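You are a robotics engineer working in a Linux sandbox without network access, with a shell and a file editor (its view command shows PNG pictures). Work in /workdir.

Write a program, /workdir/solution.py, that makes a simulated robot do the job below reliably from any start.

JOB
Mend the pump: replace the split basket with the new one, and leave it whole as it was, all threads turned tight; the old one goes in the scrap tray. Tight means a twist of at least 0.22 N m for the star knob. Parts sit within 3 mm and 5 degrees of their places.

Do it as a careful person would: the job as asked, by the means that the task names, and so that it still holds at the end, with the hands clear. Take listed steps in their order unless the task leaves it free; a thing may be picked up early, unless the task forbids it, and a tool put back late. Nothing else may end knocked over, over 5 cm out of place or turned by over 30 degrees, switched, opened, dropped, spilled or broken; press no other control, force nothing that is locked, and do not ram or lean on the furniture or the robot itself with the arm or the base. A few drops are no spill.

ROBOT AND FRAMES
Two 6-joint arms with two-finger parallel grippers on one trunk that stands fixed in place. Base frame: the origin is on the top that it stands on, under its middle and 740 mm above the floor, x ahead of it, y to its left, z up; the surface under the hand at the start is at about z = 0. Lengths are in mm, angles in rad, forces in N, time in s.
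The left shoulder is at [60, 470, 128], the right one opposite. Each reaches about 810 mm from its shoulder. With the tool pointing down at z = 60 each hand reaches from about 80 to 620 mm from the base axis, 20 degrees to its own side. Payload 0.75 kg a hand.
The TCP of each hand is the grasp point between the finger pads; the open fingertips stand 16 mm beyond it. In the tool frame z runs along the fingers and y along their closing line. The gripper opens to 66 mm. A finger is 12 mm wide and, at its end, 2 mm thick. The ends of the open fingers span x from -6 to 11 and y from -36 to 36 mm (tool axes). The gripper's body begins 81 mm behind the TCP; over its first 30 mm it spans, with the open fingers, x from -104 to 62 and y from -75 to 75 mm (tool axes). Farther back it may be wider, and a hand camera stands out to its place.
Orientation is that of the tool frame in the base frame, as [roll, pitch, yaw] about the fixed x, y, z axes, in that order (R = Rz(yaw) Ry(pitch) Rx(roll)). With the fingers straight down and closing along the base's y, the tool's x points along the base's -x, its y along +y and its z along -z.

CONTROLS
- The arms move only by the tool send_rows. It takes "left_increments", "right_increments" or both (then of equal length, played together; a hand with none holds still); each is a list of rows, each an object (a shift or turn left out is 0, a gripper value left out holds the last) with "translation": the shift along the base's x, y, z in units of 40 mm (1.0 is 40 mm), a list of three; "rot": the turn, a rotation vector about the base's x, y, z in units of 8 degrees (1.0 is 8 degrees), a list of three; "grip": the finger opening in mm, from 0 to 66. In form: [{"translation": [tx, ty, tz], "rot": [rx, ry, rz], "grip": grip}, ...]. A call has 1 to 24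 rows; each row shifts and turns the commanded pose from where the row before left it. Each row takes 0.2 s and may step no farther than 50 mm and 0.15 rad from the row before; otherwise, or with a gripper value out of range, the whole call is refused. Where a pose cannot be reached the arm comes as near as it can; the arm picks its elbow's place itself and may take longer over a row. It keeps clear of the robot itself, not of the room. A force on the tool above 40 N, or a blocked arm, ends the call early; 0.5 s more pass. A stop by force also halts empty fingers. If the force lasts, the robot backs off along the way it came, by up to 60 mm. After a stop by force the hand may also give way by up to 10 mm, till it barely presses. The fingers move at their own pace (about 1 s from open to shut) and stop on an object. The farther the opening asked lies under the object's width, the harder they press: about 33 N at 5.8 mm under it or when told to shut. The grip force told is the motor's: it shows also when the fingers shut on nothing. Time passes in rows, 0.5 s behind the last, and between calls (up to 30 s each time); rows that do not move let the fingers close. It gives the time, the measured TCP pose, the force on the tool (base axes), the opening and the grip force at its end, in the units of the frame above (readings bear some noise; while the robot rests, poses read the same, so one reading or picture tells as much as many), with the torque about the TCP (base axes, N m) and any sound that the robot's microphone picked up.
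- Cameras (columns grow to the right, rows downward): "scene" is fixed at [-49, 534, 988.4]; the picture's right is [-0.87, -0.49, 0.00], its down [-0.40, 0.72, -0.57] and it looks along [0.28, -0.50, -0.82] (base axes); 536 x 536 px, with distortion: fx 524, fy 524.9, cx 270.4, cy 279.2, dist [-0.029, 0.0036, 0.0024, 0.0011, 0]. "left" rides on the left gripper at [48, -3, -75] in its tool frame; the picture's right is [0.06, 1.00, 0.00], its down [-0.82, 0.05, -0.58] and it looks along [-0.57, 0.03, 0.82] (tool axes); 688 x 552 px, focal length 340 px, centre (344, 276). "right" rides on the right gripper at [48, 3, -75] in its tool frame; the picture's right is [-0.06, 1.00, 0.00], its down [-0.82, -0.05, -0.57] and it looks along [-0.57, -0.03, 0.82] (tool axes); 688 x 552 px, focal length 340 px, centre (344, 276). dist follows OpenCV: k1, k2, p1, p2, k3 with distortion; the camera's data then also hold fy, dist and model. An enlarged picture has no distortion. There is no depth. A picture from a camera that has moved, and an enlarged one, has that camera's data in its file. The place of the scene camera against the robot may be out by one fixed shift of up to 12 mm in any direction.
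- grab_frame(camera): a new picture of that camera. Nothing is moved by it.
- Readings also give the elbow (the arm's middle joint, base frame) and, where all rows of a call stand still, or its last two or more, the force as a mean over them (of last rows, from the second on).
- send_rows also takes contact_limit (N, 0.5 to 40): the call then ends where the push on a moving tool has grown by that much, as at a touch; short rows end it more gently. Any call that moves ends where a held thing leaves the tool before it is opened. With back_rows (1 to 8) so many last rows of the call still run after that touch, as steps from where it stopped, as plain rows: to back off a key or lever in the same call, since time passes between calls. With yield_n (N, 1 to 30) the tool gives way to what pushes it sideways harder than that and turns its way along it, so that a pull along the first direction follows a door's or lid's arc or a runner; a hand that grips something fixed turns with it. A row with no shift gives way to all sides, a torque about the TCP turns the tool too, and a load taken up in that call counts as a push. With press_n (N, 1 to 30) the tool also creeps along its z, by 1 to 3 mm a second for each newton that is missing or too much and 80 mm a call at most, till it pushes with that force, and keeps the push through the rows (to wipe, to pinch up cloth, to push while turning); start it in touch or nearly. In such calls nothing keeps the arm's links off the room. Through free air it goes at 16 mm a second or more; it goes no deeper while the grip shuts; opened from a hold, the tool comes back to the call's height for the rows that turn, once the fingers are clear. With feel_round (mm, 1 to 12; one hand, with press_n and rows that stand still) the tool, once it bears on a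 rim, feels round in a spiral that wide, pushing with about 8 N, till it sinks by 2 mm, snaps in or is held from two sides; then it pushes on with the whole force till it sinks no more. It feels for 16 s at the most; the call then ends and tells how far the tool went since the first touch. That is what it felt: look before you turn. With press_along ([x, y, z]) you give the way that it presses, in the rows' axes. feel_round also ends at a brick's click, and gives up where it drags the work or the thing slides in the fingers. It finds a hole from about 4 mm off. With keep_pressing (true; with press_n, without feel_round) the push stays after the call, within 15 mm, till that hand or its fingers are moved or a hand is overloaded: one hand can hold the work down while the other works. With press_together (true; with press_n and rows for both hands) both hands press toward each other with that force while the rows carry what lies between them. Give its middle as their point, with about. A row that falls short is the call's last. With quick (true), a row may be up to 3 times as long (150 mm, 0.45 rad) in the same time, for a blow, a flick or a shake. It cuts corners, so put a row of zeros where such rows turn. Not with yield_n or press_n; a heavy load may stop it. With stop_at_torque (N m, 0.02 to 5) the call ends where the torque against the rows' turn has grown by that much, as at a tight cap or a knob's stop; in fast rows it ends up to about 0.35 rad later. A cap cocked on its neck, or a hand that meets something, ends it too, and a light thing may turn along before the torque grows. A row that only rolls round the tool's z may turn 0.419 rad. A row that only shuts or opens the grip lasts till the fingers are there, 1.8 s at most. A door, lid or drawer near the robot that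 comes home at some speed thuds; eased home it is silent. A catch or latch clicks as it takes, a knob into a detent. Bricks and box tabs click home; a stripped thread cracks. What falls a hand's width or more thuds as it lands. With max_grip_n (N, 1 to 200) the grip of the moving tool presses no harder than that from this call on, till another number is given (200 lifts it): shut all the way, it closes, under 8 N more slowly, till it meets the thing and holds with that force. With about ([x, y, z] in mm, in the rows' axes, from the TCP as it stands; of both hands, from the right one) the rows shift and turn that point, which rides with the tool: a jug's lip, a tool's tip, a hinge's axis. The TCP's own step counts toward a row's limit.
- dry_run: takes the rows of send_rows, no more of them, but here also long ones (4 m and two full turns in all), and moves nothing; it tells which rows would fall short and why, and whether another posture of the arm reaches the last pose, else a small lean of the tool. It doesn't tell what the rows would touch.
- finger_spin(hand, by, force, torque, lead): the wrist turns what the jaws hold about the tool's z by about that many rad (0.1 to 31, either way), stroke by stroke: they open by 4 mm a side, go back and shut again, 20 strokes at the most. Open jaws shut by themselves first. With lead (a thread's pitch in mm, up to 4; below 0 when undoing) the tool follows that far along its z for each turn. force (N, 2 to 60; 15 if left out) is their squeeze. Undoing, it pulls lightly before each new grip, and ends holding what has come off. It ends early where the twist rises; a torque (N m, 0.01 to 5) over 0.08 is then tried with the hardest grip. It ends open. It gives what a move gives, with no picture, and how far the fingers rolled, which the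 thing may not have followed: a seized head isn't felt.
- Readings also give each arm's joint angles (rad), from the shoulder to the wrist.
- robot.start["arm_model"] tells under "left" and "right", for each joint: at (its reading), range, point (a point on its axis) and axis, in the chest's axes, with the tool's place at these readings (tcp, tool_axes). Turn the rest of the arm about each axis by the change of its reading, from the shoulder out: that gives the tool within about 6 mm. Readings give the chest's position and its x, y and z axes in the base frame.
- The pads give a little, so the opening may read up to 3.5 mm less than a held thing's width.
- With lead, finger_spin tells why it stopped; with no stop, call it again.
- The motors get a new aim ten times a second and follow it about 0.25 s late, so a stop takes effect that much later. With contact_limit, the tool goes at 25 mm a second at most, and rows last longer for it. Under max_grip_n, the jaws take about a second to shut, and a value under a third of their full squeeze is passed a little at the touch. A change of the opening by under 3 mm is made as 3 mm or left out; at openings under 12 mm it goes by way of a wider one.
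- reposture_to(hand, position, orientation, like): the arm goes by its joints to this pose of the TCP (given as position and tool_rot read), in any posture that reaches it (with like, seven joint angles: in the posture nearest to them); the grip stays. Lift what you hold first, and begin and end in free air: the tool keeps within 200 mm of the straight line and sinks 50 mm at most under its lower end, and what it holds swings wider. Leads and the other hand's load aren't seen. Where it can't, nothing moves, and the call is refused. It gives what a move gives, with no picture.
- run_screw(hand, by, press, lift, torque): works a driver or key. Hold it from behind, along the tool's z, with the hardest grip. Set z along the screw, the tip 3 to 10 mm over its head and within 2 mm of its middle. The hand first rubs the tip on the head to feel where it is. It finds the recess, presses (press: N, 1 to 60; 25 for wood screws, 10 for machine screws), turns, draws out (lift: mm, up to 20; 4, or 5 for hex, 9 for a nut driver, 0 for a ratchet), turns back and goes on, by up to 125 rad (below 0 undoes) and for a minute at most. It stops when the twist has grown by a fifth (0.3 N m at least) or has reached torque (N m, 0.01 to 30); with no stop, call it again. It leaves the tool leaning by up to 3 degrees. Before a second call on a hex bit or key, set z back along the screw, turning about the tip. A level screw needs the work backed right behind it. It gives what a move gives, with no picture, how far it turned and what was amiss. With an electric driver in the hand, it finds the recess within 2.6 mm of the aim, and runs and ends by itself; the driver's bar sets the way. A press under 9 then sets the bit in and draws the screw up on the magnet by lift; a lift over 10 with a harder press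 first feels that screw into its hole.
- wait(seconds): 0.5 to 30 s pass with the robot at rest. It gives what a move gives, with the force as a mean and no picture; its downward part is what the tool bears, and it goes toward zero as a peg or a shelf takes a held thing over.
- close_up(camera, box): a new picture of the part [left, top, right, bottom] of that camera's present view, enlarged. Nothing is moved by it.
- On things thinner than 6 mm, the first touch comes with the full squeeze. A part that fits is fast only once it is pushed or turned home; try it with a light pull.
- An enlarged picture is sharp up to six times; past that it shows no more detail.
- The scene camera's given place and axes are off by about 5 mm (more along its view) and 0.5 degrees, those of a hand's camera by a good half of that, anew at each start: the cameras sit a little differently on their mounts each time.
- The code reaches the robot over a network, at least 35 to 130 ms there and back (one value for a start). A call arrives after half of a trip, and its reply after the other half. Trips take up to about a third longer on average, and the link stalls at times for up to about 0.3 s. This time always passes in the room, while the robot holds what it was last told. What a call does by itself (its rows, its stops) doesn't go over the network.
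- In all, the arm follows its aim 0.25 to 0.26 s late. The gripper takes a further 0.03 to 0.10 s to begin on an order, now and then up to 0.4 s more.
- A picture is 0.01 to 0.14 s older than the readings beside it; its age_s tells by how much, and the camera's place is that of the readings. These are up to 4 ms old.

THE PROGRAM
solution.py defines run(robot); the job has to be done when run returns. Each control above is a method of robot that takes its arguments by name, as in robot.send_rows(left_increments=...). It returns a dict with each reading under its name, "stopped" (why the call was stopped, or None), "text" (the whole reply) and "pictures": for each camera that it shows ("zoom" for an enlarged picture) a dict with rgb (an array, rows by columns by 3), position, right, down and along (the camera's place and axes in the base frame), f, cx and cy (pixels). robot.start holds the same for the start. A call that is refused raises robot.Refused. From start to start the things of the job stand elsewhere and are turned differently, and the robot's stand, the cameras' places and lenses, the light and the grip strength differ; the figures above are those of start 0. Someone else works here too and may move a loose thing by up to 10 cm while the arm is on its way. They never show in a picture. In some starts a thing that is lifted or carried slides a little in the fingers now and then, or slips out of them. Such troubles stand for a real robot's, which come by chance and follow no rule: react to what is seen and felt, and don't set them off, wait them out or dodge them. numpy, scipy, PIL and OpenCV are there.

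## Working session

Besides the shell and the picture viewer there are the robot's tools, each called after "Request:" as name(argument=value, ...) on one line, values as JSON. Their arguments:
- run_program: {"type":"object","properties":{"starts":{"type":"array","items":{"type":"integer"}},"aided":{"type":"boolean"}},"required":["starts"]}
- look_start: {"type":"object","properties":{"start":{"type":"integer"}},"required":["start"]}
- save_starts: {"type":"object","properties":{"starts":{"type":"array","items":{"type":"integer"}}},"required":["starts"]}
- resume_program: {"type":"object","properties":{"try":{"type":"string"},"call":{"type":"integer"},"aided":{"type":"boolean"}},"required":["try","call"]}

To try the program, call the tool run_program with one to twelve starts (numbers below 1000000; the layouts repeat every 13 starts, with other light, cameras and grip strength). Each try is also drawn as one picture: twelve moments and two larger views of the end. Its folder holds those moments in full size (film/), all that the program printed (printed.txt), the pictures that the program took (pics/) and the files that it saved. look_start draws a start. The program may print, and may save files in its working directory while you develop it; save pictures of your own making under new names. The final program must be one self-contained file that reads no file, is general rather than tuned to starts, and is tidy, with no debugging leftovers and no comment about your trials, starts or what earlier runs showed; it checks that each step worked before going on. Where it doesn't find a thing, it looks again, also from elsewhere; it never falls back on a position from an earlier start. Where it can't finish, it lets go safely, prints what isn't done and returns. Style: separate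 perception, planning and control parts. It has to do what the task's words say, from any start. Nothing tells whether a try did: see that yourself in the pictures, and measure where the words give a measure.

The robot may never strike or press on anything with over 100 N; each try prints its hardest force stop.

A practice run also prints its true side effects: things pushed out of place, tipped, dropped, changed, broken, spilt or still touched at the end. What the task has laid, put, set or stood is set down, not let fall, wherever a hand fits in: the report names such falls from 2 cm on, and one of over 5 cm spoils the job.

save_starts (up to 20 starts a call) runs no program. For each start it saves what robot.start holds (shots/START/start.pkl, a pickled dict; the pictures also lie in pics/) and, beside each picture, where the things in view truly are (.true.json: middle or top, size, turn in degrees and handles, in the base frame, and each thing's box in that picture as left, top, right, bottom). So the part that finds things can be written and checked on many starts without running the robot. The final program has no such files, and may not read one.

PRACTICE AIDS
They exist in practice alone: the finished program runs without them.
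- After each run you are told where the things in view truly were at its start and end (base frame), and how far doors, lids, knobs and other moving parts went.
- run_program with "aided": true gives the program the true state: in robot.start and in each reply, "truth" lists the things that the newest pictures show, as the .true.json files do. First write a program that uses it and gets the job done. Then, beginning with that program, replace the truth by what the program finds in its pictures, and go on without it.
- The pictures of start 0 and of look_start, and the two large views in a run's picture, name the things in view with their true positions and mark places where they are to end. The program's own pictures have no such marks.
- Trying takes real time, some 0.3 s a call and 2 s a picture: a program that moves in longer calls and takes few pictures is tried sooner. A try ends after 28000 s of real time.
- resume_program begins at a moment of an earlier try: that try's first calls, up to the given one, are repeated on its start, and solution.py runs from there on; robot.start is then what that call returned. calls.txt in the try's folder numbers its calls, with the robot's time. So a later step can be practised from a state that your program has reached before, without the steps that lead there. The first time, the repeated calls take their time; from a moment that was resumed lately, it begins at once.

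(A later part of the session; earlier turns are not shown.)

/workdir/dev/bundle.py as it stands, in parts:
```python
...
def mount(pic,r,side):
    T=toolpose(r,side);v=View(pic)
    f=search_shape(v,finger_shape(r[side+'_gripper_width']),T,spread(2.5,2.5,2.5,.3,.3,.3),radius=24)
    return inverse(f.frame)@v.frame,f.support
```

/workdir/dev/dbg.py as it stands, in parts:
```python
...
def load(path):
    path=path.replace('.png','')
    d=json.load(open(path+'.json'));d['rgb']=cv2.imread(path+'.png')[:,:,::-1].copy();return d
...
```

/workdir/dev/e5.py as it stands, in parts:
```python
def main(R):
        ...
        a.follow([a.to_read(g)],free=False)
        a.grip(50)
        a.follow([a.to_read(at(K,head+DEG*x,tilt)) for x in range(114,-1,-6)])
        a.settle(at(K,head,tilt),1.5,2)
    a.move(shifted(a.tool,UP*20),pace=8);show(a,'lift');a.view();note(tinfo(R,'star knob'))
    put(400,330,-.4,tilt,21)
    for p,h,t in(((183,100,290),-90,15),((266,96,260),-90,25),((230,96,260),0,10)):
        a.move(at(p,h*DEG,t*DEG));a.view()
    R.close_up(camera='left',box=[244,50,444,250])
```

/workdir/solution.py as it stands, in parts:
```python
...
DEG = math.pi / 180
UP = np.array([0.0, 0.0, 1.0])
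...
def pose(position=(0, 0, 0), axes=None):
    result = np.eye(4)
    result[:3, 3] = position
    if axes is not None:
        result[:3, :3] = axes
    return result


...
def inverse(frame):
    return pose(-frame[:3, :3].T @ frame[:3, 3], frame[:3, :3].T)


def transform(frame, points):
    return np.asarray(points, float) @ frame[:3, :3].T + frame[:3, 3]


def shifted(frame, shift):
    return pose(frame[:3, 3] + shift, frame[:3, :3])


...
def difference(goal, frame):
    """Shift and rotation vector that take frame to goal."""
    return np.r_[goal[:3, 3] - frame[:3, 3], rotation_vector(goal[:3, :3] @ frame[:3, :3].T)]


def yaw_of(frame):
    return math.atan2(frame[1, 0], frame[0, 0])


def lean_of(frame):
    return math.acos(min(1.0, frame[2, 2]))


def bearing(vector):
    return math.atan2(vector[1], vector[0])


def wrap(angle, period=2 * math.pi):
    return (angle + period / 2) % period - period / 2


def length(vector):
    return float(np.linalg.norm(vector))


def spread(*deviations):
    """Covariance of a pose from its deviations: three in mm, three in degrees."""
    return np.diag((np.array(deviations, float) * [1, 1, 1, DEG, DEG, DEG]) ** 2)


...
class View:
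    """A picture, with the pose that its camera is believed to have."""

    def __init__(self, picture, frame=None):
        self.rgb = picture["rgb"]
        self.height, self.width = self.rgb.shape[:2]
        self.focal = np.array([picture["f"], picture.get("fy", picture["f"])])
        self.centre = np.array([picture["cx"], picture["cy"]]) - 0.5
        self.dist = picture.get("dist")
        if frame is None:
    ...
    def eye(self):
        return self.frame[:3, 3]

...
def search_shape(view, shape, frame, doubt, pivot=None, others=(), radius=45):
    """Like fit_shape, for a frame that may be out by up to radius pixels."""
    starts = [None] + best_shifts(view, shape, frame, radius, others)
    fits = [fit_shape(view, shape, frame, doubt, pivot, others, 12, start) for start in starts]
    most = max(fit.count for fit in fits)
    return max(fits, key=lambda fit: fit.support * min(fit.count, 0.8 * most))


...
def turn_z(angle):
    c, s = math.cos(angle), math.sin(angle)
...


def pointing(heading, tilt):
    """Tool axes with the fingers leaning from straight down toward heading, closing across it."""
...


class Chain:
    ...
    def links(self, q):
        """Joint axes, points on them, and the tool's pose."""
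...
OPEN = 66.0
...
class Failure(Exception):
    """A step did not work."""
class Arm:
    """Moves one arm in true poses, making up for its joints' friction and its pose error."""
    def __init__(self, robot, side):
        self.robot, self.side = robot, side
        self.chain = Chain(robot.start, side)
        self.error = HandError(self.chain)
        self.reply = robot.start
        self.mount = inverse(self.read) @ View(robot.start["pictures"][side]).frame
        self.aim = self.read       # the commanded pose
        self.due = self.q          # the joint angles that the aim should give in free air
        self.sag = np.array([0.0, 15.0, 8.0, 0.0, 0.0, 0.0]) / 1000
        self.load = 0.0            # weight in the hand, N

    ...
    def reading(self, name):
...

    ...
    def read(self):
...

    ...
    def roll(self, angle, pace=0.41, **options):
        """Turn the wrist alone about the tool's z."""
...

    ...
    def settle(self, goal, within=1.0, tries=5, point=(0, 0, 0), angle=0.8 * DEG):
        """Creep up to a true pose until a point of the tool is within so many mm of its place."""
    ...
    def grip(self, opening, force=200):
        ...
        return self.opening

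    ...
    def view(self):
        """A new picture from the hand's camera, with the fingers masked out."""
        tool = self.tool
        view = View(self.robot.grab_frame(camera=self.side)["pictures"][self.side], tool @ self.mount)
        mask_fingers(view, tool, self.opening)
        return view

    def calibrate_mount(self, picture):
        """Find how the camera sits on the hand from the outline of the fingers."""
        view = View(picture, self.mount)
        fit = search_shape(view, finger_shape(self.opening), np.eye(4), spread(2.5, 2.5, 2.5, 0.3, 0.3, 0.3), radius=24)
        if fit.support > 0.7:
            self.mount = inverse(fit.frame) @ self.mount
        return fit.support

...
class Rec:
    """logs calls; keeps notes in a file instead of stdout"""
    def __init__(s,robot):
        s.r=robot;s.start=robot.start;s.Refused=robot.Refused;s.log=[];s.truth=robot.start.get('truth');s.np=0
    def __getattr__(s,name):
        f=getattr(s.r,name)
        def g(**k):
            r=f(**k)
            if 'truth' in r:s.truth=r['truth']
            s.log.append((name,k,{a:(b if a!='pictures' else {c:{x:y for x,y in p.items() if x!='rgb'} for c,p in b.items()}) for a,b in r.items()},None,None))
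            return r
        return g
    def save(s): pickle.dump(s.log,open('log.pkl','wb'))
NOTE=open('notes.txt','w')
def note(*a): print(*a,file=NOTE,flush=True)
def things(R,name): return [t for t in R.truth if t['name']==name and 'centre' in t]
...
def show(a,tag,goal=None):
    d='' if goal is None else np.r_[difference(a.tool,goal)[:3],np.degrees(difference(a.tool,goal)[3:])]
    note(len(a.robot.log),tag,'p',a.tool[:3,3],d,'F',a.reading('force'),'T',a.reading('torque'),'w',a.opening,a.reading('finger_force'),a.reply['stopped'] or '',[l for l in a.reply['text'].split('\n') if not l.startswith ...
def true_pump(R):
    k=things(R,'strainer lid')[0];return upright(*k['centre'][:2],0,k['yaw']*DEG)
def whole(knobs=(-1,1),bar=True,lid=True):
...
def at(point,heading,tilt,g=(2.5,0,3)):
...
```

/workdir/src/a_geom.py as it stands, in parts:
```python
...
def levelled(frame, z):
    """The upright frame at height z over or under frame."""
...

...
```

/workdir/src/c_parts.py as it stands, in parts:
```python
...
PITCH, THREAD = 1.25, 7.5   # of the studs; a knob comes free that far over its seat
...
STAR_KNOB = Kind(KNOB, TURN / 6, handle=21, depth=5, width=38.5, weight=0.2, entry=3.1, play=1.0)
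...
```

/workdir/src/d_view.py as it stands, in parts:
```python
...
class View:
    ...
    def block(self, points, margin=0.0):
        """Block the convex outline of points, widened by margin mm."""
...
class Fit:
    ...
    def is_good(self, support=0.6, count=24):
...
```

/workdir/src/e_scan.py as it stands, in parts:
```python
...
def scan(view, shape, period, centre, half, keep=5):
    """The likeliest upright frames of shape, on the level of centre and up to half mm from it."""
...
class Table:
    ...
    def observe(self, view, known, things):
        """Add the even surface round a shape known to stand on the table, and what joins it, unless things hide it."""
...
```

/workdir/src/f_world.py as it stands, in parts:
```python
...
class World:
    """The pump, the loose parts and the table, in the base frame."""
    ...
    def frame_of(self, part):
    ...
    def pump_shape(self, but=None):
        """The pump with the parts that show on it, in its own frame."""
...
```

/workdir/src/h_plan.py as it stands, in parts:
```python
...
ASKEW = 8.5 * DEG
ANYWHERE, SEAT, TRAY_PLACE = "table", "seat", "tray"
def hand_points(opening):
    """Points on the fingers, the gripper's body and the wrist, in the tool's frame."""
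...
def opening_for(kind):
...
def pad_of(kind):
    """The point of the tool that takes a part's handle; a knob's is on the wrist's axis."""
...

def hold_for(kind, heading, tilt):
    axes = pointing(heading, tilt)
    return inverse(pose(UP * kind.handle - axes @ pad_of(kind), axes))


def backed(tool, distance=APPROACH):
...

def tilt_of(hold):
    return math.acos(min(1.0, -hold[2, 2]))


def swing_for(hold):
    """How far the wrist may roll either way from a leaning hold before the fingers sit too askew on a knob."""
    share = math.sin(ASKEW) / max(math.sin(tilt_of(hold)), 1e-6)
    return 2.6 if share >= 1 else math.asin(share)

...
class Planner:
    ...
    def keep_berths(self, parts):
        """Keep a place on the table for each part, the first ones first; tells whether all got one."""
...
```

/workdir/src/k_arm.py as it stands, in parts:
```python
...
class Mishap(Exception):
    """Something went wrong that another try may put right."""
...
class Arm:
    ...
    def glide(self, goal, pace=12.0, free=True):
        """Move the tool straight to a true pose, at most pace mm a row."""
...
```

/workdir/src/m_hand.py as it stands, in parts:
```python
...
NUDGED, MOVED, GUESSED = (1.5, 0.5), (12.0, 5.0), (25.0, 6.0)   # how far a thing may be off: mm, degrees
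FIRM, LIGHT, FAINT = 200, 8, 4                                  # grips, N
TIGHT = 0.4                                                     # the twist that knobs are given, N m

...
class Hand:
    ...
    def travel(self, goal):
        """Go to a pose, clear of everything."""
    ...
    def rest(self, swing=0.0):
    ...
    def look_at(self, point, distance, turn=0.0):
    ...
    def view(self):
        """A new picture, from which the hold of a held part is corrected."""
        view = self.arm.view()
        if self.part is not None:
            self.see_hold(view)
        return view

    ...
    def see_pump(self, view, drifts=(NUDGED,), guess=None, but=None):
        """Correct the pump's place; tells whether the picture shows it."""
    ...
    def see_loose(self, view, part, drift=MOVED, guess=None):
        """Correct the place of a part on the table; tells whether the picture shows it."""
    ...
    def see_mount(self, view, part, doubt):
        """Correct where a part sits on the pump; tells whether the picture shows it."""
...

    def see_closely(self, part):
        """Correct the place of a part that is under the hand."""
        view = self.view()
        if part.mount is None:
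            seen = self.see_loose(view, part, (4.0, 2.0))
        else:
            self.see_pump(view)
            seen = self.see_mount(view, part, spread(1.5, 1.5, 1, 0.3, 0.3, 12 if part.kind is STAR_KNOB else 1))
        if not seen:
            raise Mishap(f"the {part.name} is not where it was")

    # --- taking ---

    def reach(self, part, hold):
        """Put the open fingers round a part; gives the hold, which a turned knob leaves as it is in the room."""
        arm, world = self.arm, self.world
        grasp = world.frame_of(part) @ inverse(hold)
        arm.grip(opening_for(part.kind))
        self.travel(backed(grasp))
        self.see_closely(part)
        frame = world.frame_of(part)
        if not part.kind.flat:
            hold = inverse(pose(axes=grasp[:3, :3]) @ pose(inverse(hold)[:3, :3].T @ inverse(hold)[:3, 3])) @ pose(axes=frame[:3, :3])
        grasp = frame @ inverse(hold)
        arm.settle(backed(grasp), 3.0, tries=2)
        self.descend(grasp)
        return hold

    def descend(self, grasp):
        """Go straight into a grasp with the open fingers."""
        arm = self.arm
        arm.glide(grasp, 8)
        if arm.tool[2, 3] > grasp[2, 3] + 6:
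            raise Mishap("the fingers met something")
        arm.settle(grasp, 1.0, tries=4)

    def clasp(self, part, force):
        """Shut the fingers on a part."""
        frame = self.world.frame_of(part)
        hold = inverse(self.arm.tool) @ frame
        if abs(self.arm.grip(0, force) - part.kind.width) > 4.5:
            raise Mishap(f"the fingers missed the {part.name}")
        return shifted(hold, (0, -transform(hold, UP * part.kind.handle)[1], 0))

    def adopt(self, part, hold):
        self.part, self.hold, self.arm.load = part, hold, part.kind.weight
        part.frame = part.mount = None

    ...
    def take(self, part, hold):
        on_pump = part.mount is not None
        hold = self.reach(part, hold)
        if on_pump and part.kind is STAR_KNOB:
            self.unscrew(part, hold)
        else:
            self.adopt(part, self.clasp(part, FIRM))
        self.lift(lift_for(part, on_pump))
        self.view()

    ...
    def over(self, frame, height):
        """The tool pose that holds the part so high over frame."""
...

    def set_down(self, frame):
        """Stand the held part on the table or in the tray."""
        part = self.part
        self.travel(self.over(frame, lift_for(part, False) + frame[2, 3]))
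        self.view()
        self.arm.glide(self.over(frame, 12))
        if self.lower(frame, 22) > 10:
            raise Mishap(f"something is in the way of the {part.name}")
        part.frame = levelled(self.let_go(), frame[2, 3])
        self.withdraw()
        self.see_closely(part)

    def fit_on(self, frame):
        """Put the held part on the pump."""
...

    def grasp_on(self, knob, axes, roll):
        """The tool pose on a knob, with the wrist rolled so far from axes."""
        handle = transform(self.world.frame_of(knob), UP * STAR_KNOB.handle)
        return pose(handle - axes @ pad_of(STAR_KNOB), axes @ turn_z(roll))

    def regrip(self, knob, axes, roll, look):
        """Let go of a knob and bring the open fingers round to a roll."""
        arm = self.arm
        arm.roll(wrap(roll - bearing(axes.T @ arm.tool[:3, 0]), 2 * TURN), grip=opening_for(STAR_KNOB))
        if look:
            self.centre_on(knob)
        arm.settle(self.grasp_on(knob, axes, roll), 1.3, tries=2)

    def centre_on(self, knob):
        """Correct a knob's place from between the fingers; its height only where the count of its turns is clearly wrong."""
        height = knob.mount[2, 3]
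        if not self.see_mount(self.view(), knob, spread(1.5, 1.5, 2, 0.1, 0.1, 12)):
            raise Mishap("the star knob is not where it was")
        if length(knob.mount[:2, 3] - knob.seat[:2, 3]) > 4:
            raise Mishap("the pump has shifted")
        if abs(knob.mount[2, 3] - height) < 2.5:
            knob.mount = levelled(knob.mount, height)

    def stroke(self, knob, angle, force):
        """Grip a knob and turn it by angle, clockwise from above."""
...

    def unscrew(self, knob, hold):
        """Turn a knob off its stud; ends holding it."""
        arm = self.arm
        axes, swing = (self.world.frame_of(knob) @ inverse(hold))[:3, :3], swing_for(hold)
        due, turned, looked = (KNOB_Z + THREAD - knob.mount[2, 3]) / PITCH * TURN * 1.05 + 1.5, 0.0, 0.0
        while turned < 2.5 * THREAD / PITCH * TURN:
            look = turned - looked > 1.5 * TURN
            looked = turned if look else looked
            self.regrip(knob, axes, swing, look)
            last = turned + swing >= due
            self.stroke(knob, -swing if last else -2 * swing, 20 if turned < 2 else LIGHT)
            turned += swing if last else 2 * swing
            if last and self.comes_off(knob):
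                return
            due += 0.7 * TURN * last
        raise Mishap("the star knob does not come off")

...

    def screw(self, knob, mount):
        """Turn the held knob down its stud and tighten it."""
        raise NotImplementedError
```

```bash
cd /workdir && python - <<'E'
def sub(path,a,b):
    s=open(path).read(); assert s.count(a)==1,(path,a,s.count(a)); open(path,'w').write(s.replace(a,b))
sub('src/h_plan.py','''def hold_for(kind, heading, tilt):
    axes = pointing(heading, tilt)
    return inverse(pose(UP * kind.handle - axes @ pad_of(kind), axes))
''','''def grasp_of(kind, frame, axes):
    """The tool pose, with these axes, that takes a part at frame by its handle."""
    return pose(transform(frame, UP * kind.handle) - axes @ pad_of(kind), axes)


def hold_for(kind, heading, tilt):
    return inverse(grasp_of(kind, np.eye(4), pointing(heading, tilt)))
''')
sub('src/h_plan.py','''def tilt_of(hold):
    return math.acos(min(1.0, -hold[2, 2]))


def swing_for(hold):
    """How far the wrist may roll either way from a leaning hold before the fingers sit too askew on a knob."""
    share = math.sin(ASKEW) / max(math.sin(tilt_of(hold)), 1e-6)
''','''def swing_for(axes):
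    """How far the wrist may roll either way from these tool axes before the fingers sit too askew on a knob."""
    share = math.sin(ASKEW) / max(length(axes[:2, 2]), 1e-6)
''')
s=open('src/m_hand.py').read()
a=s.index('    # --- taking ---'); b=s.index('    def adopt(')
s=s[:a]+'''    # --- taking ---

    def reach(self, part, hold):
        """Put the open fingers round a part; gives the tool's axes there."""
        arm, world, kind = self.arm, self.world, part.kind
        grasp = world.frame_of(part) @ inverse(hold)
        arm.grip(opening_for(kind))
        self.travel(backed(grasp))
        self.see_closely(part)
        frame = world.frame_of(part)
        grasp = frame @ inverse(hold) if kind.flat else grasp_of(kind, frame, grasp[:3, :3])
        arm.settle(backed(grasp), 3.0, tries=2)
        arm.glide(grasp, 8)
        if arm.tool[2, 3] > grasp[2, 3] + 6:
            raise Mishap(f"the fingers met something at the {part.name}")
        arm.settle(grasp, 1.0, pad_of(kind), tries=4)
        return grasp[:3, :3]

    def clasp(self, part, force):
        """Shut the fingers on a part; gives the hold."""
        hold = inverse(self.arm.tool) @ self.world.frame_of(part)
        if abs(self.arm.grip(0, force) - part.kind.width) > 4.5:
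            raise Mishap(f"the fingers missed the {part.name}")
        return shifted(hold, (0, -transform(hold, UP * part.kind.handle)[1], 0))

'''+s[b:]
s=s.replace('''        hold = self.reach(part, hold)
        if on_pump and part.kind is STAR_KNOB:
            self.unscrew(part, hold)''','''        axes = self.reach(part, hold)
        if on_pump and part.kind is STAR_KNOB:
            self.unscrew(part, axes)''')
a=s.index('    def grasp_on('); b=s.index('    def centre_on(')
s=s[:a]+'''    def regrip(self, knob, axes, roll, look):
        """Let go of a knob and bring the open fingers round to a roll from axes."""
        arm = self.arm
        arm.roll(roll - bearing(axes.T @ arm.tool[:3, 0]), grip=opening_for(STAR_KNOB))
        if look:
            self.centre_on(knob)
        arm.settle(grasp_of(STAR_KNOB, self.world.frame_of(knob), axes @ turn_z(roll)), 1.3, tries=2)

'''+s[b:]
s=s.replace('''    def unscrew(self, knob, hold):
        """Turn a knob off its stud; ends holding it."""
        arm = self.arm
        axes, swing = (self.world.frame_of(knob) @ inverse(hold))[:3, :3], swing_for(hold)
''','''    def unscrew(self, knob, axes):
        """Turn a knob off its stud; ends holding it."""
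        swing = swing_for(axes)
''')
a=s.index('    def screw(')
s=s[:a]+'''    def screw(self, knob, mount):
        """Turn the held knob, which sits on its stud, down the thread and tighten it."""
        arm = self.arm
        axes = arm.tool[:3, :3]
        swing, turned, looked = swing_for(axes), 0.0, 0.0
        arm.roll(-swing, grip=0, max_grip_n=LIGHT)
        knob.mount, self.part, arm.load = mount, None, 0.0
        while turned < 1.6 * THREAD / PITCH * TURN:
            self.stroke(knob, 2 * swing, LIGHT)
            turned += 2 * swing
            if arm.twist > SNUG:
                return self.tighten(knob, axes, swing)
            look = turned - looked > 1.5 * TURN
            looked = turned if look else looked
            self.regrip(knob, axes, -swing, look)
        raise Mishap("the star knob does not take on its thread")

    def tighten(self, knob, axes, swing):
        arm = self.arm
        self.regrip(knob, axes, -min(swing, 0.5), True)
        arm.grip(0, FIRM)
        for _ in range(40):
            arm.roll(0.025)
            if arm.twist > TIGHT:
                break
        arm.grip(opening_for(STAR_KNOB))
'''
s=s.replace('''TIGHT = 0.4                                                     # the twist that knobs are given, N m''','''SNUG, TIGHT = 0.14, 0.4                                         # twists on a knob, N m''')
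open('src/m_hand.py','w').write(s)
E
cat > src/n_scout.py <<'E'


# =============================================================================
# Control: finding things
# =============================================================================


class Scout:
    """Finds things: any camera may guess where one is, a hand's camera makes sure."""

    MIDDLE = np.array([200.0, 0.0, 0.0])

    def __init__(self, robot, world, hands):
        self.robot, self.world, self.hands = robot, world, hands
        self.shift = np.zeros(3)    # of the scene camera from its given place

    def engage(self, side):
        """A hand, once the other one is out of its way."""
        for other in self.hands.values():
            if other.side != side:
                other.rest()
        return self.hands[side]

    def nearest(self, point):
        return min(self.hands, key=lambda side: length(point - self.hands[side].arm.chain.shoulder))

    def overview(self):
        """A new picture from the scene camera, with the arms masked out."""
        view = View(self.robot.grab_frame(camera="scene")["pictures"]["scene"])
        view.frame = shifted(view.frame, self.shift)
        for hand in self.hands.values():
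            _, joints, tool = hand.arm.chain.links(hand.arm.q)
            view.block(joints[1:3], 45)
            view.block(joints[2:4], 45)
            view.block(transform(tool, hand_points(OPEN)))
        return view

    def views(self, near):
        """Pictures to search in, each with the middle and half the side of the area that it is good for."""
        if near is not None:
            with suppress(Mishap):
                yield self.engage(self.nearest(near)).look_at(near * (1, 1, 0), 400), near * (1, 1, 0), 160
        for hand in self.hands.values():
            hand.rest()
        yield self.overview(), self.MIDDLE, 520
        for swing in (40, 0, 75):
            for side in self.hands:
                hand = self.engage(side)
                hand.rest(swing * DEG)
                view = hand.view()
                yield view, (view.eye + 350 * view.frame[:3, 2]) * (1, 1, 0), 300
            yield self.overview(), self.MIDDLE, 520

    def guesses(self, shape, period, near, taken=()):
        """Frames at which a shape seems to stand, away from the taken ones, as long as there are views."""
        for view, centre, half in self.views(near):
            frames = [frame for frame in scan(view, shape, period, centre, half)
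                      if all(length((frame - other)[:2, 3]) > 35 for other in taken)]
            fits = [search_shape(view, shape, frame, spread(6, 6, 6, 1, 1, 3), radius=9) for frame in frames]
            for fit in sorted(fits, key=lambda fit: -fit.support * min(fit.count, 60))[:2]:
                if fit.is_good(0.35, 16):
                    yield levelled(fit.frame, 0.0)

    def find_pump(self, side=None):
        """Make sure of the pump's place, with the given hand if the pump is still there."""
        world = self.world
        if side is not None:
            hand = self.engage(side)
            if hand.see_pump(hand.look_at(transform(world.pump, UP * 200), 260), (NUDGED, MOVED)):
                return
        for guess in self.guesses(world.pump_shape(), TURN, None if side is None else world.pump[:3, 3]):
            hand = self.engage(self.nearest(guess[:3, 3]))
            with suppress(Mishap):
                if hand.see_pump(hand.look_at(transform(guess, UP * 200), 290), (GUESSED,), guess):
                    return
        raise Failure("the pump is nowhere to be seen")

    def find(self, part, side=None):
        """Make sure of the place of a part on the table."""
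        def shows(side, guess, drift):
            hand, top = self.engage(side), part.kind.shape.edges[:, 2].max()
            with suppress(Mishap):
                return hand.see_loose(hand.look_at(transform(guess, UP * top), 280), part, drift, guess)

        last = part.frame
        if last is not None and shows(side or self.nearest(last[:3, 3]), last, MOVED):
            return
        twins = [self.world.frame_of(other) for other in self.world.parts if other.kind is part.kind and other is not part]
        for guess in self.guesses(part.kind.shape, part.kind.period, None if last is None else last[:3, 3],
                                  [frame for frame in twins if frame is not None]):
            if shows(self.nearest(guess[:3, 3]), guess, GUESSED):
                return
        raise Failure(f"the {part.name} is nowhere to be seen")

    def survey(self):
        """Find the pump, the new basket and the tray, and map the bare table."""
        world = self.world
        self.find_pump()
        self.find_pump(max(self.hands, key=lambda side: side != self.nearest(world.pump[:3, 3])))
        for hand in self.hands.values():
            hand.rest()
        view = self.overview()
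        fit = search_shape(view, world.pump_shape(), world.pump, spread(20, 20, 0.1, 0.01, 0.01, 0.01), radius=24)
        if fit.is_good(0.4):
            self.shift = (world.pump - fit.frame)[:3, 3]
            view.frame = shifted(view.frame, self.shift)
        self.find(world.new)
        self.find(world.tray)
        world.table.observe(view, world.things(), world.things() + ROBOT)
        for side in self.hands:
            hand = self.engage(side)
            for swing in (45, 0):
                hand.rest(swing * DEG)
                world.table.observe(hand.view(), world.things(), world.things() + ROBOT)
E
cat > src/z_main.py <<'E'


# =============================================================================
# Control: the job
# =============================================================================


class Job:
    def __init__(self, robot):
        self.world = world = World()
        arms = [Arm(robot, side) for side in ("left", "right")]
        self.planner = Planner(world, {arm.side: arm.chain for arm in arms})
        self.hands = {arm.side: Hand(arm, world, self.planner) for arm in arms}
        self.scout = Scout(robot, world, self.hands)
        self.steps = ([(part, ANYWHERE) for part in world.knobs + [world.bar, world.lid]] + [(world.old, TRAY_PLACE)]
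                      + [(part, SEAT) for part in [world.new, world.lid, world.bar] + world.knobs])

    def run(self):
        self.prepare()
        while self.steps:
            self.bring(*self.steps[0])
            self.steps.pop(0)
        for hand in self.hands.values():
            hand.rest()

    def prepare(self):
        self.scout.survey()
        if not self.planner.keep_berths([self.world.lid, self.world.bar] + self.world.knobs):
            raise Failure("there is no room on the table for the parts")

    def bring(self, part, goal):
        for _ in range(6):
            try:
                if self.carry(part, goal):
                    return
            except Mishap as mishap:
                self.recover(mishap)
        raise Failure(f"the {part.name} could not be brought to the {goal}")

    def plan(self, part, goal):
        way = self.planner.carry(part, goal)
        if way is None:
            raise Failure(f"no hand can bring the {part.name} to the {goal}")
        return way

    def carry(self, part, goal):
        """Take a part to its goal, or a stage toward it; tells whether it is there."""
        world, scout = self.world, self.scout
        side = self.plan(part, goal).side
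        if goal == TRAY_PLACE:
            scout.find(world.tray)
        if goal == SEAT or part.mount is not None:
            scout.find_pump(side)
        if part.mount is None:
            scout.find(part, side)
        way = self.plan(part, goal)
        hand = scout.engage(way.side)
        hand.take(part, way.hold)
        if way.relay is not None:
            hand.set_down(way.relay)
            return False
        places = self.planner.places(hand.side, part, hand.hold, goal)
        if not places:
            raise Mishap(f"the {part.name} sits badly in the fingers")
        if goal != SEAT:
            hand.set_down(places[0][1])
            return True
        hand.fit_on(places[0][1])
        part.berth = None
        return self.is_seated(hand, part)

    def is_seated(self, hand, part):
        """Look at how a part sits on the pump."""
        world = self.world
        view = hand.look_at(transform(world.frame_of(part), UP * part.kind.handle), 200)
        hand.see_pump(view, but=part)
        if not hand.see_mount(view, part, spread(3, 3, 4, 3, 3, 4)):
            raise Mishap(f"the {part.name} is not on the pump")
        miss = difference(part.mount, part.seat)
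        turn = wrap(yaw_of(part.mount) - yaw_of(part.seat), part.kind.period) if part.kind.flat else 0.0
        if length(miss[:2]) > 2.8 or abs(miss[2]) > 2.8 or max(lean_of(part.mount), abs(turn)) > 4 * DEG:
            return False
        part.mount = levelled(part.mount, part.seat[2, 3])
        return True

    def recover(self, mishap):
        raise Failure(str(mishap))


def run(robot):
    Job(robot).run()
E
cat > dev/x.py <<'E'

# ---------------- dev harness ----------------
import pickle,time,os,traceback,functools,glob
np.set_printoptions(precision=1,suppress=True,linewidth=220)
G=globals()
class Rec:
    """logs calls; keeps notes in a file instead of stdout"""
    def __init__(s,robot):
        s.r=robot;s.start=robot.start;s.Refused=robot.Refused;s.log=[];s.truth=robot.start.get('truth');s.n=0;s.pics=0;s.t=robot.start.get('t',0);s.known={}
    def __getattr__(s,name):
        f=getattr(s.r,name)
        def g(**k):
            s.n+=1
            try: r=f(**k)
            except s.Refused as e:
                note('REFUSED',name,e);raise
            s.t=r.get('t',s.t)
            if r.get('pictures'): s.pics+=1
            if 'truth' in r:s.truth=r['truth']
            s.log.append((s.n,name,k,{a:(b if a!='pictures' else {c:{x:y for x,y in p.items() if x!='rgb'} for c,p in b.items()}) for a,b in r.items()}))
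            extra=[l for l in r['text'].split('\n') if l and not l.startswith(('left_','right_','t:','chest','taken','left joints allow','right joints allow'))]
            if extra and name!='grab_frame' and name!='close_up': note('   REPLY',name,extra)
            return r
        return g
    def save(s): pickle.dump(s.log,open('log.pkl','wb'))
NOTE=open('notes.txt','w');REC=[None];JOB=[None];DEPTH=[0]
def note(*a): print(f'{REC[0].n if REC[0] else 0:4d}',' '*DEPTH[0],*a,file=NOTE,flush=True)
def tthings(name):
    T=REC[0].truth or []
    if isinstance(T,dict): T=T['things']
    return [t for t in T if t['name']==name]
def tinfo(name): return [(t.get('centre',t.get('top')),t['yaw'],t.get('tilt')) for t in tthings(name)]
def d6(d): return np.r_[d[:3],np.degrees(d[3:])]
def brief(f): return None if f is None else np.r_[f[:3,3],math.degrees(yaw_of(f)),math.degrees(lean_of(f))]
def show(a,tag,goal=None):
    note(tag,'p',a.tool[:3,3],'' if goal is None else d6(difference(a.tool,goal)),'F',a.reading('force'),'tw %.2f'%a.twist,'w',a.opening,a.reading('finger_force'))
class Pk(pickle.Pickler):
    def persistent_id(s,o):
        if o is REC[0]: return '@robot'
        if isinstance(o,(type,Kind,Shape)):
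            for k,v in G.items():
                if v is o and (not isinstance(o,type) or o.__module__==Job.__module__): return k
class Up(pickle.Unpickler):
    def persistent_load(s,k): return REC[0] if k=='@robot' else G[k]
def dump(obj,path):
    with open(path,'wb') as f: Pk(f).dump(obj)
def checkpoint(tag):
    os.makedirs('ck',exist_ok=True);dump((REC[0].n,JOB[0]),f'ck/{REC[0].n:04d}_{tag}.pkl')
def trace(cls,name,after=None,before=None):
    f=getattr(cls,name)
    @functools.wraps(f)
    def g(s,*a,**k):
        if before: before(s,*a,**k)
        DEPTH[0]+=1
        try: r=f(s,*a,**k)
        except (Mishap,Failure) as e:
            if not getattr(e,'told',0): e.told=1;note('!!',type(e).__name__,name,e)
            raise
        finally: DEPTH[0]-=1
        if after: after(s,r,*a,**k)
        return r
    setattr(cls,name,g)
FITS=[]
def keepfit(tag,view,shape,frame,fit,others):
    FITS.append((REC[0].n,REC[0].pics,tag,view.frame.copy(),np.packbits(view.blocked),shape,frame,fit.frame,fit.support,fit.count,list(others)))
_fit_part=fit_part
def fit_part(view,kind,frame,doubt,pivot,others=(),radius=15):
    f=_fit_part(view,kind,frame,doubt,pivot,others,radius);keepfit('part',view,kind.shape,frame,f,others)
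    note('fit part %.2f/%d'%(f.support,f.count),d6(difference(f.frame,frame)),'pic',REC[0].pics);return f
def _m(s,r,view,shape,frame,drift,others=()):
    keepfit('match',view,shape,frame,r[0],others);note('match',s.side,drift,'%.2f/%d'%(r[0].support,r[0].count),d6(difference(r[0].frame,frame)),'pic',REC[0].pics)
trace(Arm,'match',_m)
trace(Arm,'locate',lambda s,r,*a,**k:note('-> ',brief(r),'err',d6(s.error.at(s.q,s.load))))
trace(Arm,'calibrate',lambda s,r,*a:note('calibrate',s.side,s.mount_known,s.mount[:3,3]))
trace(Arm,'settle',lambda s,r,goal,*a,**k:show(s,'settled',goal))
trace(Arm,'sweep',lambda s,r,goals,*a,**k:show(s,f'swept {s.side} {len(goals)}',goals[-1]))
trace(Arm,'send')
def _believed(s,r,part,*a,**k):
    f=s.world.frame_of(part)
    note(part.name,'believed',None if f is None else brief(f@pose(UP*part.kind.shape.edges[:,2].max()/2)),'true',tinfo(part.name))
trace(Hand,'see_closely',_believed)
trace(Hand,'centre_on',_believed)
trace(Hand,'see_hold',lambda s,r,view:note('held',s.part.name,brief(s.arm.tool@s.hold@pose(UP*s.part.kind.shape.edges[:,2].max()/2)),'true',tinfo(s.part.name),'hold',s.hold[:3,3]))
trace(Hand,'stroke',lambda s,r,knob,angle,force:show(s.arm,'stroke %.2f z%.1f'%(angle,knob.mount[2,3])))
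trace(Hand,'clasp',lambda s,r,*a:show(s.arm,'clasp'))
trace(Hand,'lift',lambda s,r,*a:show(s.arm,'lifted'))
trace(Hand,'lower',lambda s,r,frame,beyond:show(s.arm,'lowered %.1f'%r,s.over(frame,0)))
trace(Hand,'comes_off',lambda s,r,*a:note('comes_off',r))
for _n in('take','set_down','fit_on','screw','tighten','reach','travel','unscrew'): trace(Hand,_n,before=(lambda n:lambda s,*a,**k:n=='travel' or note('#',n,s.side))(_n))
trace(Scout,'find',_believed,lambda s,part,*a:note('# find',part.name))
trace(Scout,'find_pump',lambda s,r,*a:note('pump',brief(s.world.pump),'true',tinfo('strainer lid'),tinfo('pool pump')),lambda s,*a:note('# find pump'))
trace(Job,'plan',lambda s,r,part,goal:note('plan',r.side,'tilt %.0f cost %.0f'%(math.degrees(math.acos(min(1,-r.hold[2,2]))),r.cost),brief(r.relay)))
trace(Job,'is_seated',lambda s,r,hand,part:(note('seated',r,brief(part.mount)),_believed(s,r,part)))
def _b(s,part,goal):
    checkpoint(part.name.replace(' ','_')+'_'+goal);note('=====',part.name,goal,'t',REC[0].t,'real %.0f'%(time.time()-T0))
trace(Job,'bring',before=_b)
trace(Job,'carry')
T0=time.time()
def fresh(R):
    JOB[0]=Job(R);return JOB[0]
def resume(R,path):
    with open(glob.glob(path)[0],'rb') as f: R.n,JOB[0]=Up(f).load()
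    JOB[0].prepare=lambda:None;del JOB[0].prepare;Job.prepare=lambda s:None
    return JOB[0]
def run(robot):
    R=REC[0]=Rec(robot)
    try: main(R)
    except Exception as e:
        note(traceback.format_exc());print('EXC',repr(e))
    finally:
        note('END t',R.t,'real %.0f'%(time.time()-T0));R.save();dump(FITS,'fits.pkl');checkpoint('end')
E
cat > mk.sh <<'E'
#!/bin/sh
cd /workdir; cat src/*.py dev/x.py "$@" > solution.py
E
mkdir -p dev/old && mv dev/e?.py dev/old/ && cat > dev/go.py <<'E'
def main(R): fresh(R).run()
E
./mk.sh dev/go.py && python -m pyflakes solution.py 2>/dev/null | head; python -c "import ast;ast.parse(open('/workdir/solution.py').read())"
```

```text
(no output)
```

Request:
run_program(starts=[1], aided=true)

```text
start 1: the program ran to its end; ended at 176 s after 73 calls; force stops 0; side effects: pump knob on the floor; pump body is still touched; picture: runs/013_start1/film.png
truly, at the start (base frame, mm): pool pump middle [179.0, 27.0, 117.0], turned -92.0 degrees; new basket middle [367.0, -331.0, 64.0], turned -114.0 degrees; strainer lid middle [183.0, 100.0, 184.0], turned -92.0 degrees; clamp bar middle [183.0, 100.0, 216.0], turned -2.0 degrees; star knob middle [99.0, 103.0, 237.0], turned -92.0 degrees; star knob middle [266.0, 96.0, 237.0], turned -92.0 degrees; split basket middle [183.0, 100.0, 117.0], turned -92.0 degrees; scrap tray top [420.0, -12.0, 4.0], turned 120.0 degrees
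truly, at the end (base frame, mm): pool pump middle [186.0, 28.0, 117.0], turned -92.0 degrees; new basket middle [367.0, -331.0, 64.0], turned -114.0 degrees; strainer lid middle [188.0, 101.0, 184.0], turned -92.0 degrees; clamp bar middle [188.0, 101.0, 216.0], turned -2.0 degrees; star knob middle [104.0, 104.0, 237.0], turned -92.0 degrees; star knob middle [134.0, -540.0, -725.0], turned 21.0 degrees; split basket middle [188.0, 101.0, 117.0], turned -92.0 degrees; scrap tray top [420.0, -12.0, 4.0], turned 120.0 degrees; scrap tray middle [420.0, -12.0, 18.0], turned 120.0 degrees; leaflet middle [665.0, 242.0, 133.0], turned -90.0 degrees
truly, parts that move: garden sliding door slides from 0 (shut) to 1250 (open) mm: 1250 at the start, 1250 to 1250 on the way, 1250 at the end
EXC Failure('the fingers missed the star knob')
```

```bash
cd /workdir && cut -c1-230 runs/013_start1/notes.txt
```

```text
   0  # find pump
   2    swept left 1 p [297.2 467.9 347.2] [-2.8 -2.2  2.2 -0.2 -0.3 -0.2] F [-0.8, 0.3, -1.0] tw 0.02 w 66.1 0.0
   4    swept left 1 p [161.2 159.5 395.9] [-0.3  0.9 -1.4  0.3 -0.1 -0. ] F [0.1, 2.9, -3.7] tw -0.00 w 66.1 0.0
   5   calibrate left True [ 46.2  -0.7 -69.6]
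   5    match left (25.0, 6.0) 0.83/413 [  1.8 -19.7  -5.   -1.5  -0.3  -0.8] pic 2
   5   ->  [178.7 102.2   0.  -93.    0. ] err [-2.6 12.2  6.8  1.5  0.2  0.2]
   5  pump [178.7 102.2   0.  -93.    0. ] true [([183.0, 100.0, 184.0], -92.0, 0)] [([179.0, 27.0, 117.0], -92.0, 0)]
   5  # find pump
   6    swept left 1 p [301.3 470.3 344.8] [ 1.3  0.2 -0.2 -0.1  0.1  0. ] F [-0.9, -0.4, -1.1] tw 0.04 w 66.1 0.0
   8    swept right 1 p [161.7  13.5 350.7] [ 1.7  1.4 -0.8 -0.1 -0.   0. ] F [-0.7, -0.1, -1.1] tw 0.00 w 66.1 0.1
   9   calibrate right False [ 49.1   6.2 -73.9]
   9    match right (1.5, 0.5) 0.67/371 [23.7  0.7 -3.3 -0.1 -2.2 -2.3] pic 3
   9   ->  [178.5 102.2   0.  -93.2   0. ] err [-7.9 -2.3  4.1  0.1  1.9  1.9]
   9  pump [178.5 102.2   0.  -93.2   0. ] true [([183.0, 100.0, 184.0], -92.0, 0)] [([179.0, 27.0, 117.0], -92.0, 0)]
  10   swept right 1 p [ 299.2 -469.4  345.3] [-0.8  0.5  0.3 -0.2 -0.1 -0.1] F [1.1, 1.0, 2.4] tw -0.00 w 66.1 0.1
  11  # find new basket
  13    swept right 1 p [ 335.3 -335.   320.5] [-0.8 -1.6 -1.   0.   0.1  0.2] F [-0.1, -0.1, -0.1] tw -0.04 w 66.1 0.0
  14   calibrate right True [ 49.1   6.3 -74.3]
  14    match right (25.0, 6.0) 0.98/159 [ 8.7 -9.5  2.3 -0.3 -0.4 -1. ] pic 6
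  14   ->  [ 364.5 -330.9    0.    65.5    0. ] err [-5.9  6.   1.   2.   1.5  1.6]
  14  new basket believed [ 364.5 -330.9   63.    65.5    0. ] true [([367.0, -331.0, 64.0], -114.0, 0)]
  14  # find scrap tray
  15    swept right 1 p [ 299.7 -469.9  346.1] [-0.3  0.   1.1 -0.  -0.1 -0.1] F [0.4, 0.0, -0.9] tw -0.02 w 66.1 0.2
  17    swept right 1 p [376.5 -47.7 227.2] [-2.2  0.   3.9  0.2 -0.1  0.3] F [-4.4, -4.7, -3.5] tw 0.01 w 66.1 0.0
  18    match right (25.0, 6.0) 0.96/74 [ 1.7 -8.2  2.8 -0.1 -0.4 -0.4] pic 8
  18   ->  [415.  -10.1   0.   29.1   0. ] err [-7.3  2.7  2.9  1.1  2.2  1.4]
  18  scrap tray believed [415.  -10.1  17.5  29.1   0. ] true [([420.0, -12.0, 4.0], 120.0, None), ([420.0, -12.0, 18.0], 120.0, 0)]
  19   swept right 1 p [ 301.2 -471.2  345.5] [ 1.2 -1.3  0.5 -0.   0.  -0.2] F [1.7, 0.4, 3.0] tw -0.02 w 66.1 0.1
  20   swept left 1 p [230.7 300.  346.3] [ 1.  -0.4  1.3  0.  -0.1 -0.1] F [-1.6, 1.4, -4.1] tw 0.02 w 66.1 0.2
  22   swept left 1 p [300.2 471.9 344. ] [ 0.2  1.8 -1.   0.   0.   0.3] F [-1.8, -0.1, -3.2] tw -0.03 w 66.1 0.1
  24   swept right 1 p [ 227.9 -300.8  343.7] [-1.8 -0.6 -1.3  0.2 -0.2  0.2] F [-0.9, 0.2, -2.4] tw 0.03 w 66.1 0.1
  26   swept right 1 p [ 299.9 -471.5  342.6] [-0.1 -1.6 -2.4 -0.1  0.6 -0.2] F [-0.8, -0.5, -1.4] tw 0.03 w 66.1 0.1
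  27  ===== star knob table t 57.0 real 61
  27    plan left tilt 0 cost 0 None
  27    # find pump
  28      swept left 1 p [167.1 135.5 373.9] [-0.8  0.5  0.1  0.3  0.2  0.3] F [0.3, -1.3, 0.5] tw 0.02 w 66.1 0.1
  29      match left (1.5, 0.5) 0.85/390 [-0.2  0.2  0.1 -0.1  0.1  0.3] pic 13
  29     ->  [178.5 102.2   0.  -93.1   0. ] err [-2.5 11.1  7.9  1.5  0.1 -0.1]
  29    pump [178.5 102.2   0.  -93.1   0. ] true [([183.0, 100.0, 184.0], -92.0, 0)] [([179.0, 27.0, 117.0], -92.0, 0)]
  29    plan left tilt 0 cost 0 None
  29    # take left
  29     # reach left
  31       swept left 1 p [263.7  99.4 282.1] [ 1.3  1.9 -1.9  0.2  0.  -0.3] F [-0.5, -0.6, 0.1] tw 0.01 w 55.9 0.1
  32        match left (1.5, 0.5) 0.94/207 [ 1.  -0.5 -0.2 -0.3 -0.  -0. ] pic 14
  32       ->  [178.7 102.3   0.  -93.1   0. ] err [-4.3  8.1  9.6  1.6  0.4 -0.2]
  32       fit part 0.90/87 [-0.  -0.  -0.  -0.   0.  -0.1] pic 14
  32      star knob believed [262.6  97.7 236.4 -93.2   0.1] true [([99.0, 103.0, 237.0], -92.0, 0), ([266.0, 96.0, 237.0], -92.0, 0)]
  32      settled p [263.1  98.8 282.1] [ 0.5  1.1 -1.9  0.4  0.  -0.3] F [-0.5, -0.6, 0.1] tw 0.01 w 55.9 0.1
  34      settled p [263.4  97.4 248.7] [ 0.8 -0.3 -0.3 -0.1 -0.1  0. ] F [-0.5, 1.0, -2.3] tw 0.01 w 55.9 0.2
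  34     # unscrew left
  35      settled p [262.6  97.3 248.6] [ 0.1 -0.4 -0.4 -0.4 -0.   0.5] F [-1.6, 1.3, -2.1] tw -0.02 w 55.9 0.0
  36      stroke -5.20 z224.0 p [262.3  94.8 249.5]  F [2.8, -3.4, -0.1] tw -0.06 w 36.5 15.7
  38      settled p [262.3  97.2 251.1] [-0.2 -0.5  1.1 -0.5 -0.1 -0.1] F [0.1, 0.7, 0.9] tw 0.03 w 55.5 0.1
  39      stroke -5.20 z225.1 p [262.9  98.4 251.3]  F [1.0, 2.1, -0.8] tw -0.08 w 36.5 7.5
  41       fit part 0.72/85 [-3.6 -0.9  0.3 -0.   0.  -4.8] pic 15
  41      star knob believed [258.9  96.8 238.5 137.8   0. ] true [([103.0, 104.0, 237.0], -93.0, 0), ([271.0, 96.0, 239.0], 139.0, 0)]
  42      settled p [259.2  97.3 251.4] [0.2 0.4 0.3 0.1 0.3 0. ] F [-0.8, 0.6, -0.4] tw -0.00 w 55.5 0.0
  43      stroke -5.20 z226.1 p [263.3 100.8 252.9]  F [2.0, 4.6, -0.4] tw -0.02 w 35.7 6.5
  45      settled p [258.5  95.7 253. ] [-0.5 -1.1  1.  -0.1 -0.2  0.3] F [2.1, -2.8, 1.7] tw 0.00 w 55.5 0.0
  46      stroke -5.20 z227.1 p [263.1  99.  253.2]  F [2.6, 3.4, -5.3] tw -0.03 w 35.3 7.2
  48       fit part 0.69/85 [ 0.7 -0.2  0.3 -0.   0.  -4.1] pic 16
  48      star knob believed [259.6  96.7 240.6   9.6   0. ] true [([104.0, 104.0, 237.0], -93.0, 0), ([272.0, 96.0, 241.0], 11.0, 0)]
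  49      settled p [258.5  96.2 252.9] [-1.1 -0.4 -0.2  0.2 -0.2  0.1] F [0.7, -1.1, 0.7] tw -0.01 w 55.5 0.0
  50      stroke -5.20 z228.2 p [263.8  99.8 253.6]  F [1.4, 3.2, -0.4] tw 0.00 w 35.3 5.1
  52      settled p [259.7  96.7 254.9] [ 0.1  0.1  0.7 -0.1 -0.   0. ] F [-0.8, 1.1, -1.8] tw 0.02 w 55.5 0.0
  53      stroke -5.20 z229.2 p [263.9  99.4 255.1]  F [1.2, 3.5, -0.4] tw -0.04 w 35.7 7.6
  55       fit part 0.71/86 [0.2 0.7 0.3 0.  0.  3.9] pic 17
  55      star knob believed [ 259.8   97.3  242.6 -110.6    0. ] true [([104.0, 104.0, 237.0], -93.0, 0), ([272.0, 96.0, 244.0], -110.0, 0)]
  56      settled p [259.1  98.1 254. ] [-0.7  0.8 -1.2  0.3  0.2  0.1] F [-0.6, 1.0, -0.8] tw 0.00 w 55.5 0.1
  57      stroke -5.20 z230.2 p [263.9  99.8 254.7]  F [2.7, 1.8, 4.3] tw -0.07 w 35.3 5.6
  59      settled p [260.   96.8 256.2] [ 0.2 -0.6  0.  -0.1  0.   0. ] F [-0.4, -0.4, -0.6] tw -0.01 w 55.5 0.1
  60      stroke -5.20 z230.5 p [263.8  98.9 256.3]  F [1.6, 2.6, -0.1] tw 0.02 w 36.5 6.3
  62       fit part 0.80/86 [-0.3 -0.4  0.2  0.  -0.  -1.9] pic 18
  62      star knob believed [259.5  96.9 243.9 123.4   0. ] true [([104.0, 104.0, 237.0], -93.0, 0), ([272.0, 96.0, 245.0], 124.0, 0)]
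  63      settled p [259.2  97.2 256.8] [-0.3  0.2  0.3 -0.   0.  -0.2] F [-1.3, 3.9, -3.4] tw -0.02 w 55.5 0.2
  64      stroke -2.60 z230.5 p [264.1  96.9 258.1]  F [5.3, -4.5, -0.7] tw -0.00 w 36.9 8.0
  65       clasp p [264.1  96.9 257.9]  F [4.4, -3.2, 2.9] tw -0.02 w 37.2 2.9
  67        fit part 0.38/60 [  2.5  -4.5   0.6  -0.8  -0.6 -17.7] pic 19
  67       held star knob [262.7  98.2 250.  -87.6   0.3] true [([104.0, 104.0, 237.0], -93.0, 0), ([271.0, 95.0, 251.0], -89.0, 1)] hold [ 2.4 -0.2 27.5]
  69           REPLY send_rows ['heard: thud, thud']
  69      comes_off False
  70          REPLY send_rows ['heard: thud, thud, thud, thud']
  72      settled p [259.3  96.9 255. ] [-0.1 -0.1 -1.5  0.2 -0.   0.2] F [0.4, 0.3, -0.4] tw -0.01 w 55.9 0.1
  73       !! Mishap stroke the fingers missed the star knob
  73   !! Failure bring the fingers missed the star knob
  73  Traceback (most recent call last):
  File "solution.py", line 1847, in bring
    if self.carry(part, goal):
       ~~~~~~~~~~^^^^^^^^^^^^
  File "solution.py", line 1959, in g
    try: r=f(s,*a,**k)
           ~^^^^^^^^^^
  File "solution.py", line 1871, in carry
    hand.take(part, way.hold)
    ~~~~~~~~~^^^^^^^^^^^^^^^^
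  File "solution.py", line 1959, in g
    try: r=f(s,*a,**k)
           ~^^^^^^^^^^
  File "solution.py", line 1548, in take
    self.unscrew(part, axes)
    ~~~~~~~~~~~~^^^^^^^^^^^^
  File "solution.py", line 1959, in g
    try: r=f(s,*a,**k)
           ~^^^^^^^^^^
  File "solution.py", line 1654, in unscrew
    self.stroke(knob, -swing if last else -2 * swing, 20 if turned < 2 else LIGHT)
    ~~~~~~~~~~~^^^^^^^^^^^^^^^^^^^^^^^^^^^^^^^^^^^^^^^^^^^^^^^^^^^^^^^^^^^^^^^^^^^
  File "solution.py", line 1959, in g
    try: r=f(s,*a,**k)
           ~^^^^^^^^^^
  File "solution.py", line 1641, in stroke
    raise Mishap("the fingers missed the star knob")
<run_path>.Mishap: the fingers missed the star knob

During handling of the above exception, another exception occurred:

Traceback (most recent call last):
  File "solution.py", line 2011, in run
    try: main(R)
         ~~~~^^^
  File "solution.py", line 2016, in main
    def main(R): fresh(R).run()
                 ~~~~~~~~~~~~^^
  File "solution.py", line 1834, in run
    self.bring(*self.steps[0])
    ~~~~~~~~~~^^^^^^^^^^^^^^^^
  File "solution.py", line 1959, in g
    try: r=f(s,*a,**k)
           ~^^^^^^^^^^
  File "solution.py", line 1850, in bring
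    self.recover(mishap)
    ~~~~~~~~~~~~^^^^^^^^
  File "solution.py", line 1900, in recover
    raise Failure(str(mishap))
<run_path>.Failure: the fingers missed the star knob

  73  END t 175.7 real 224
```

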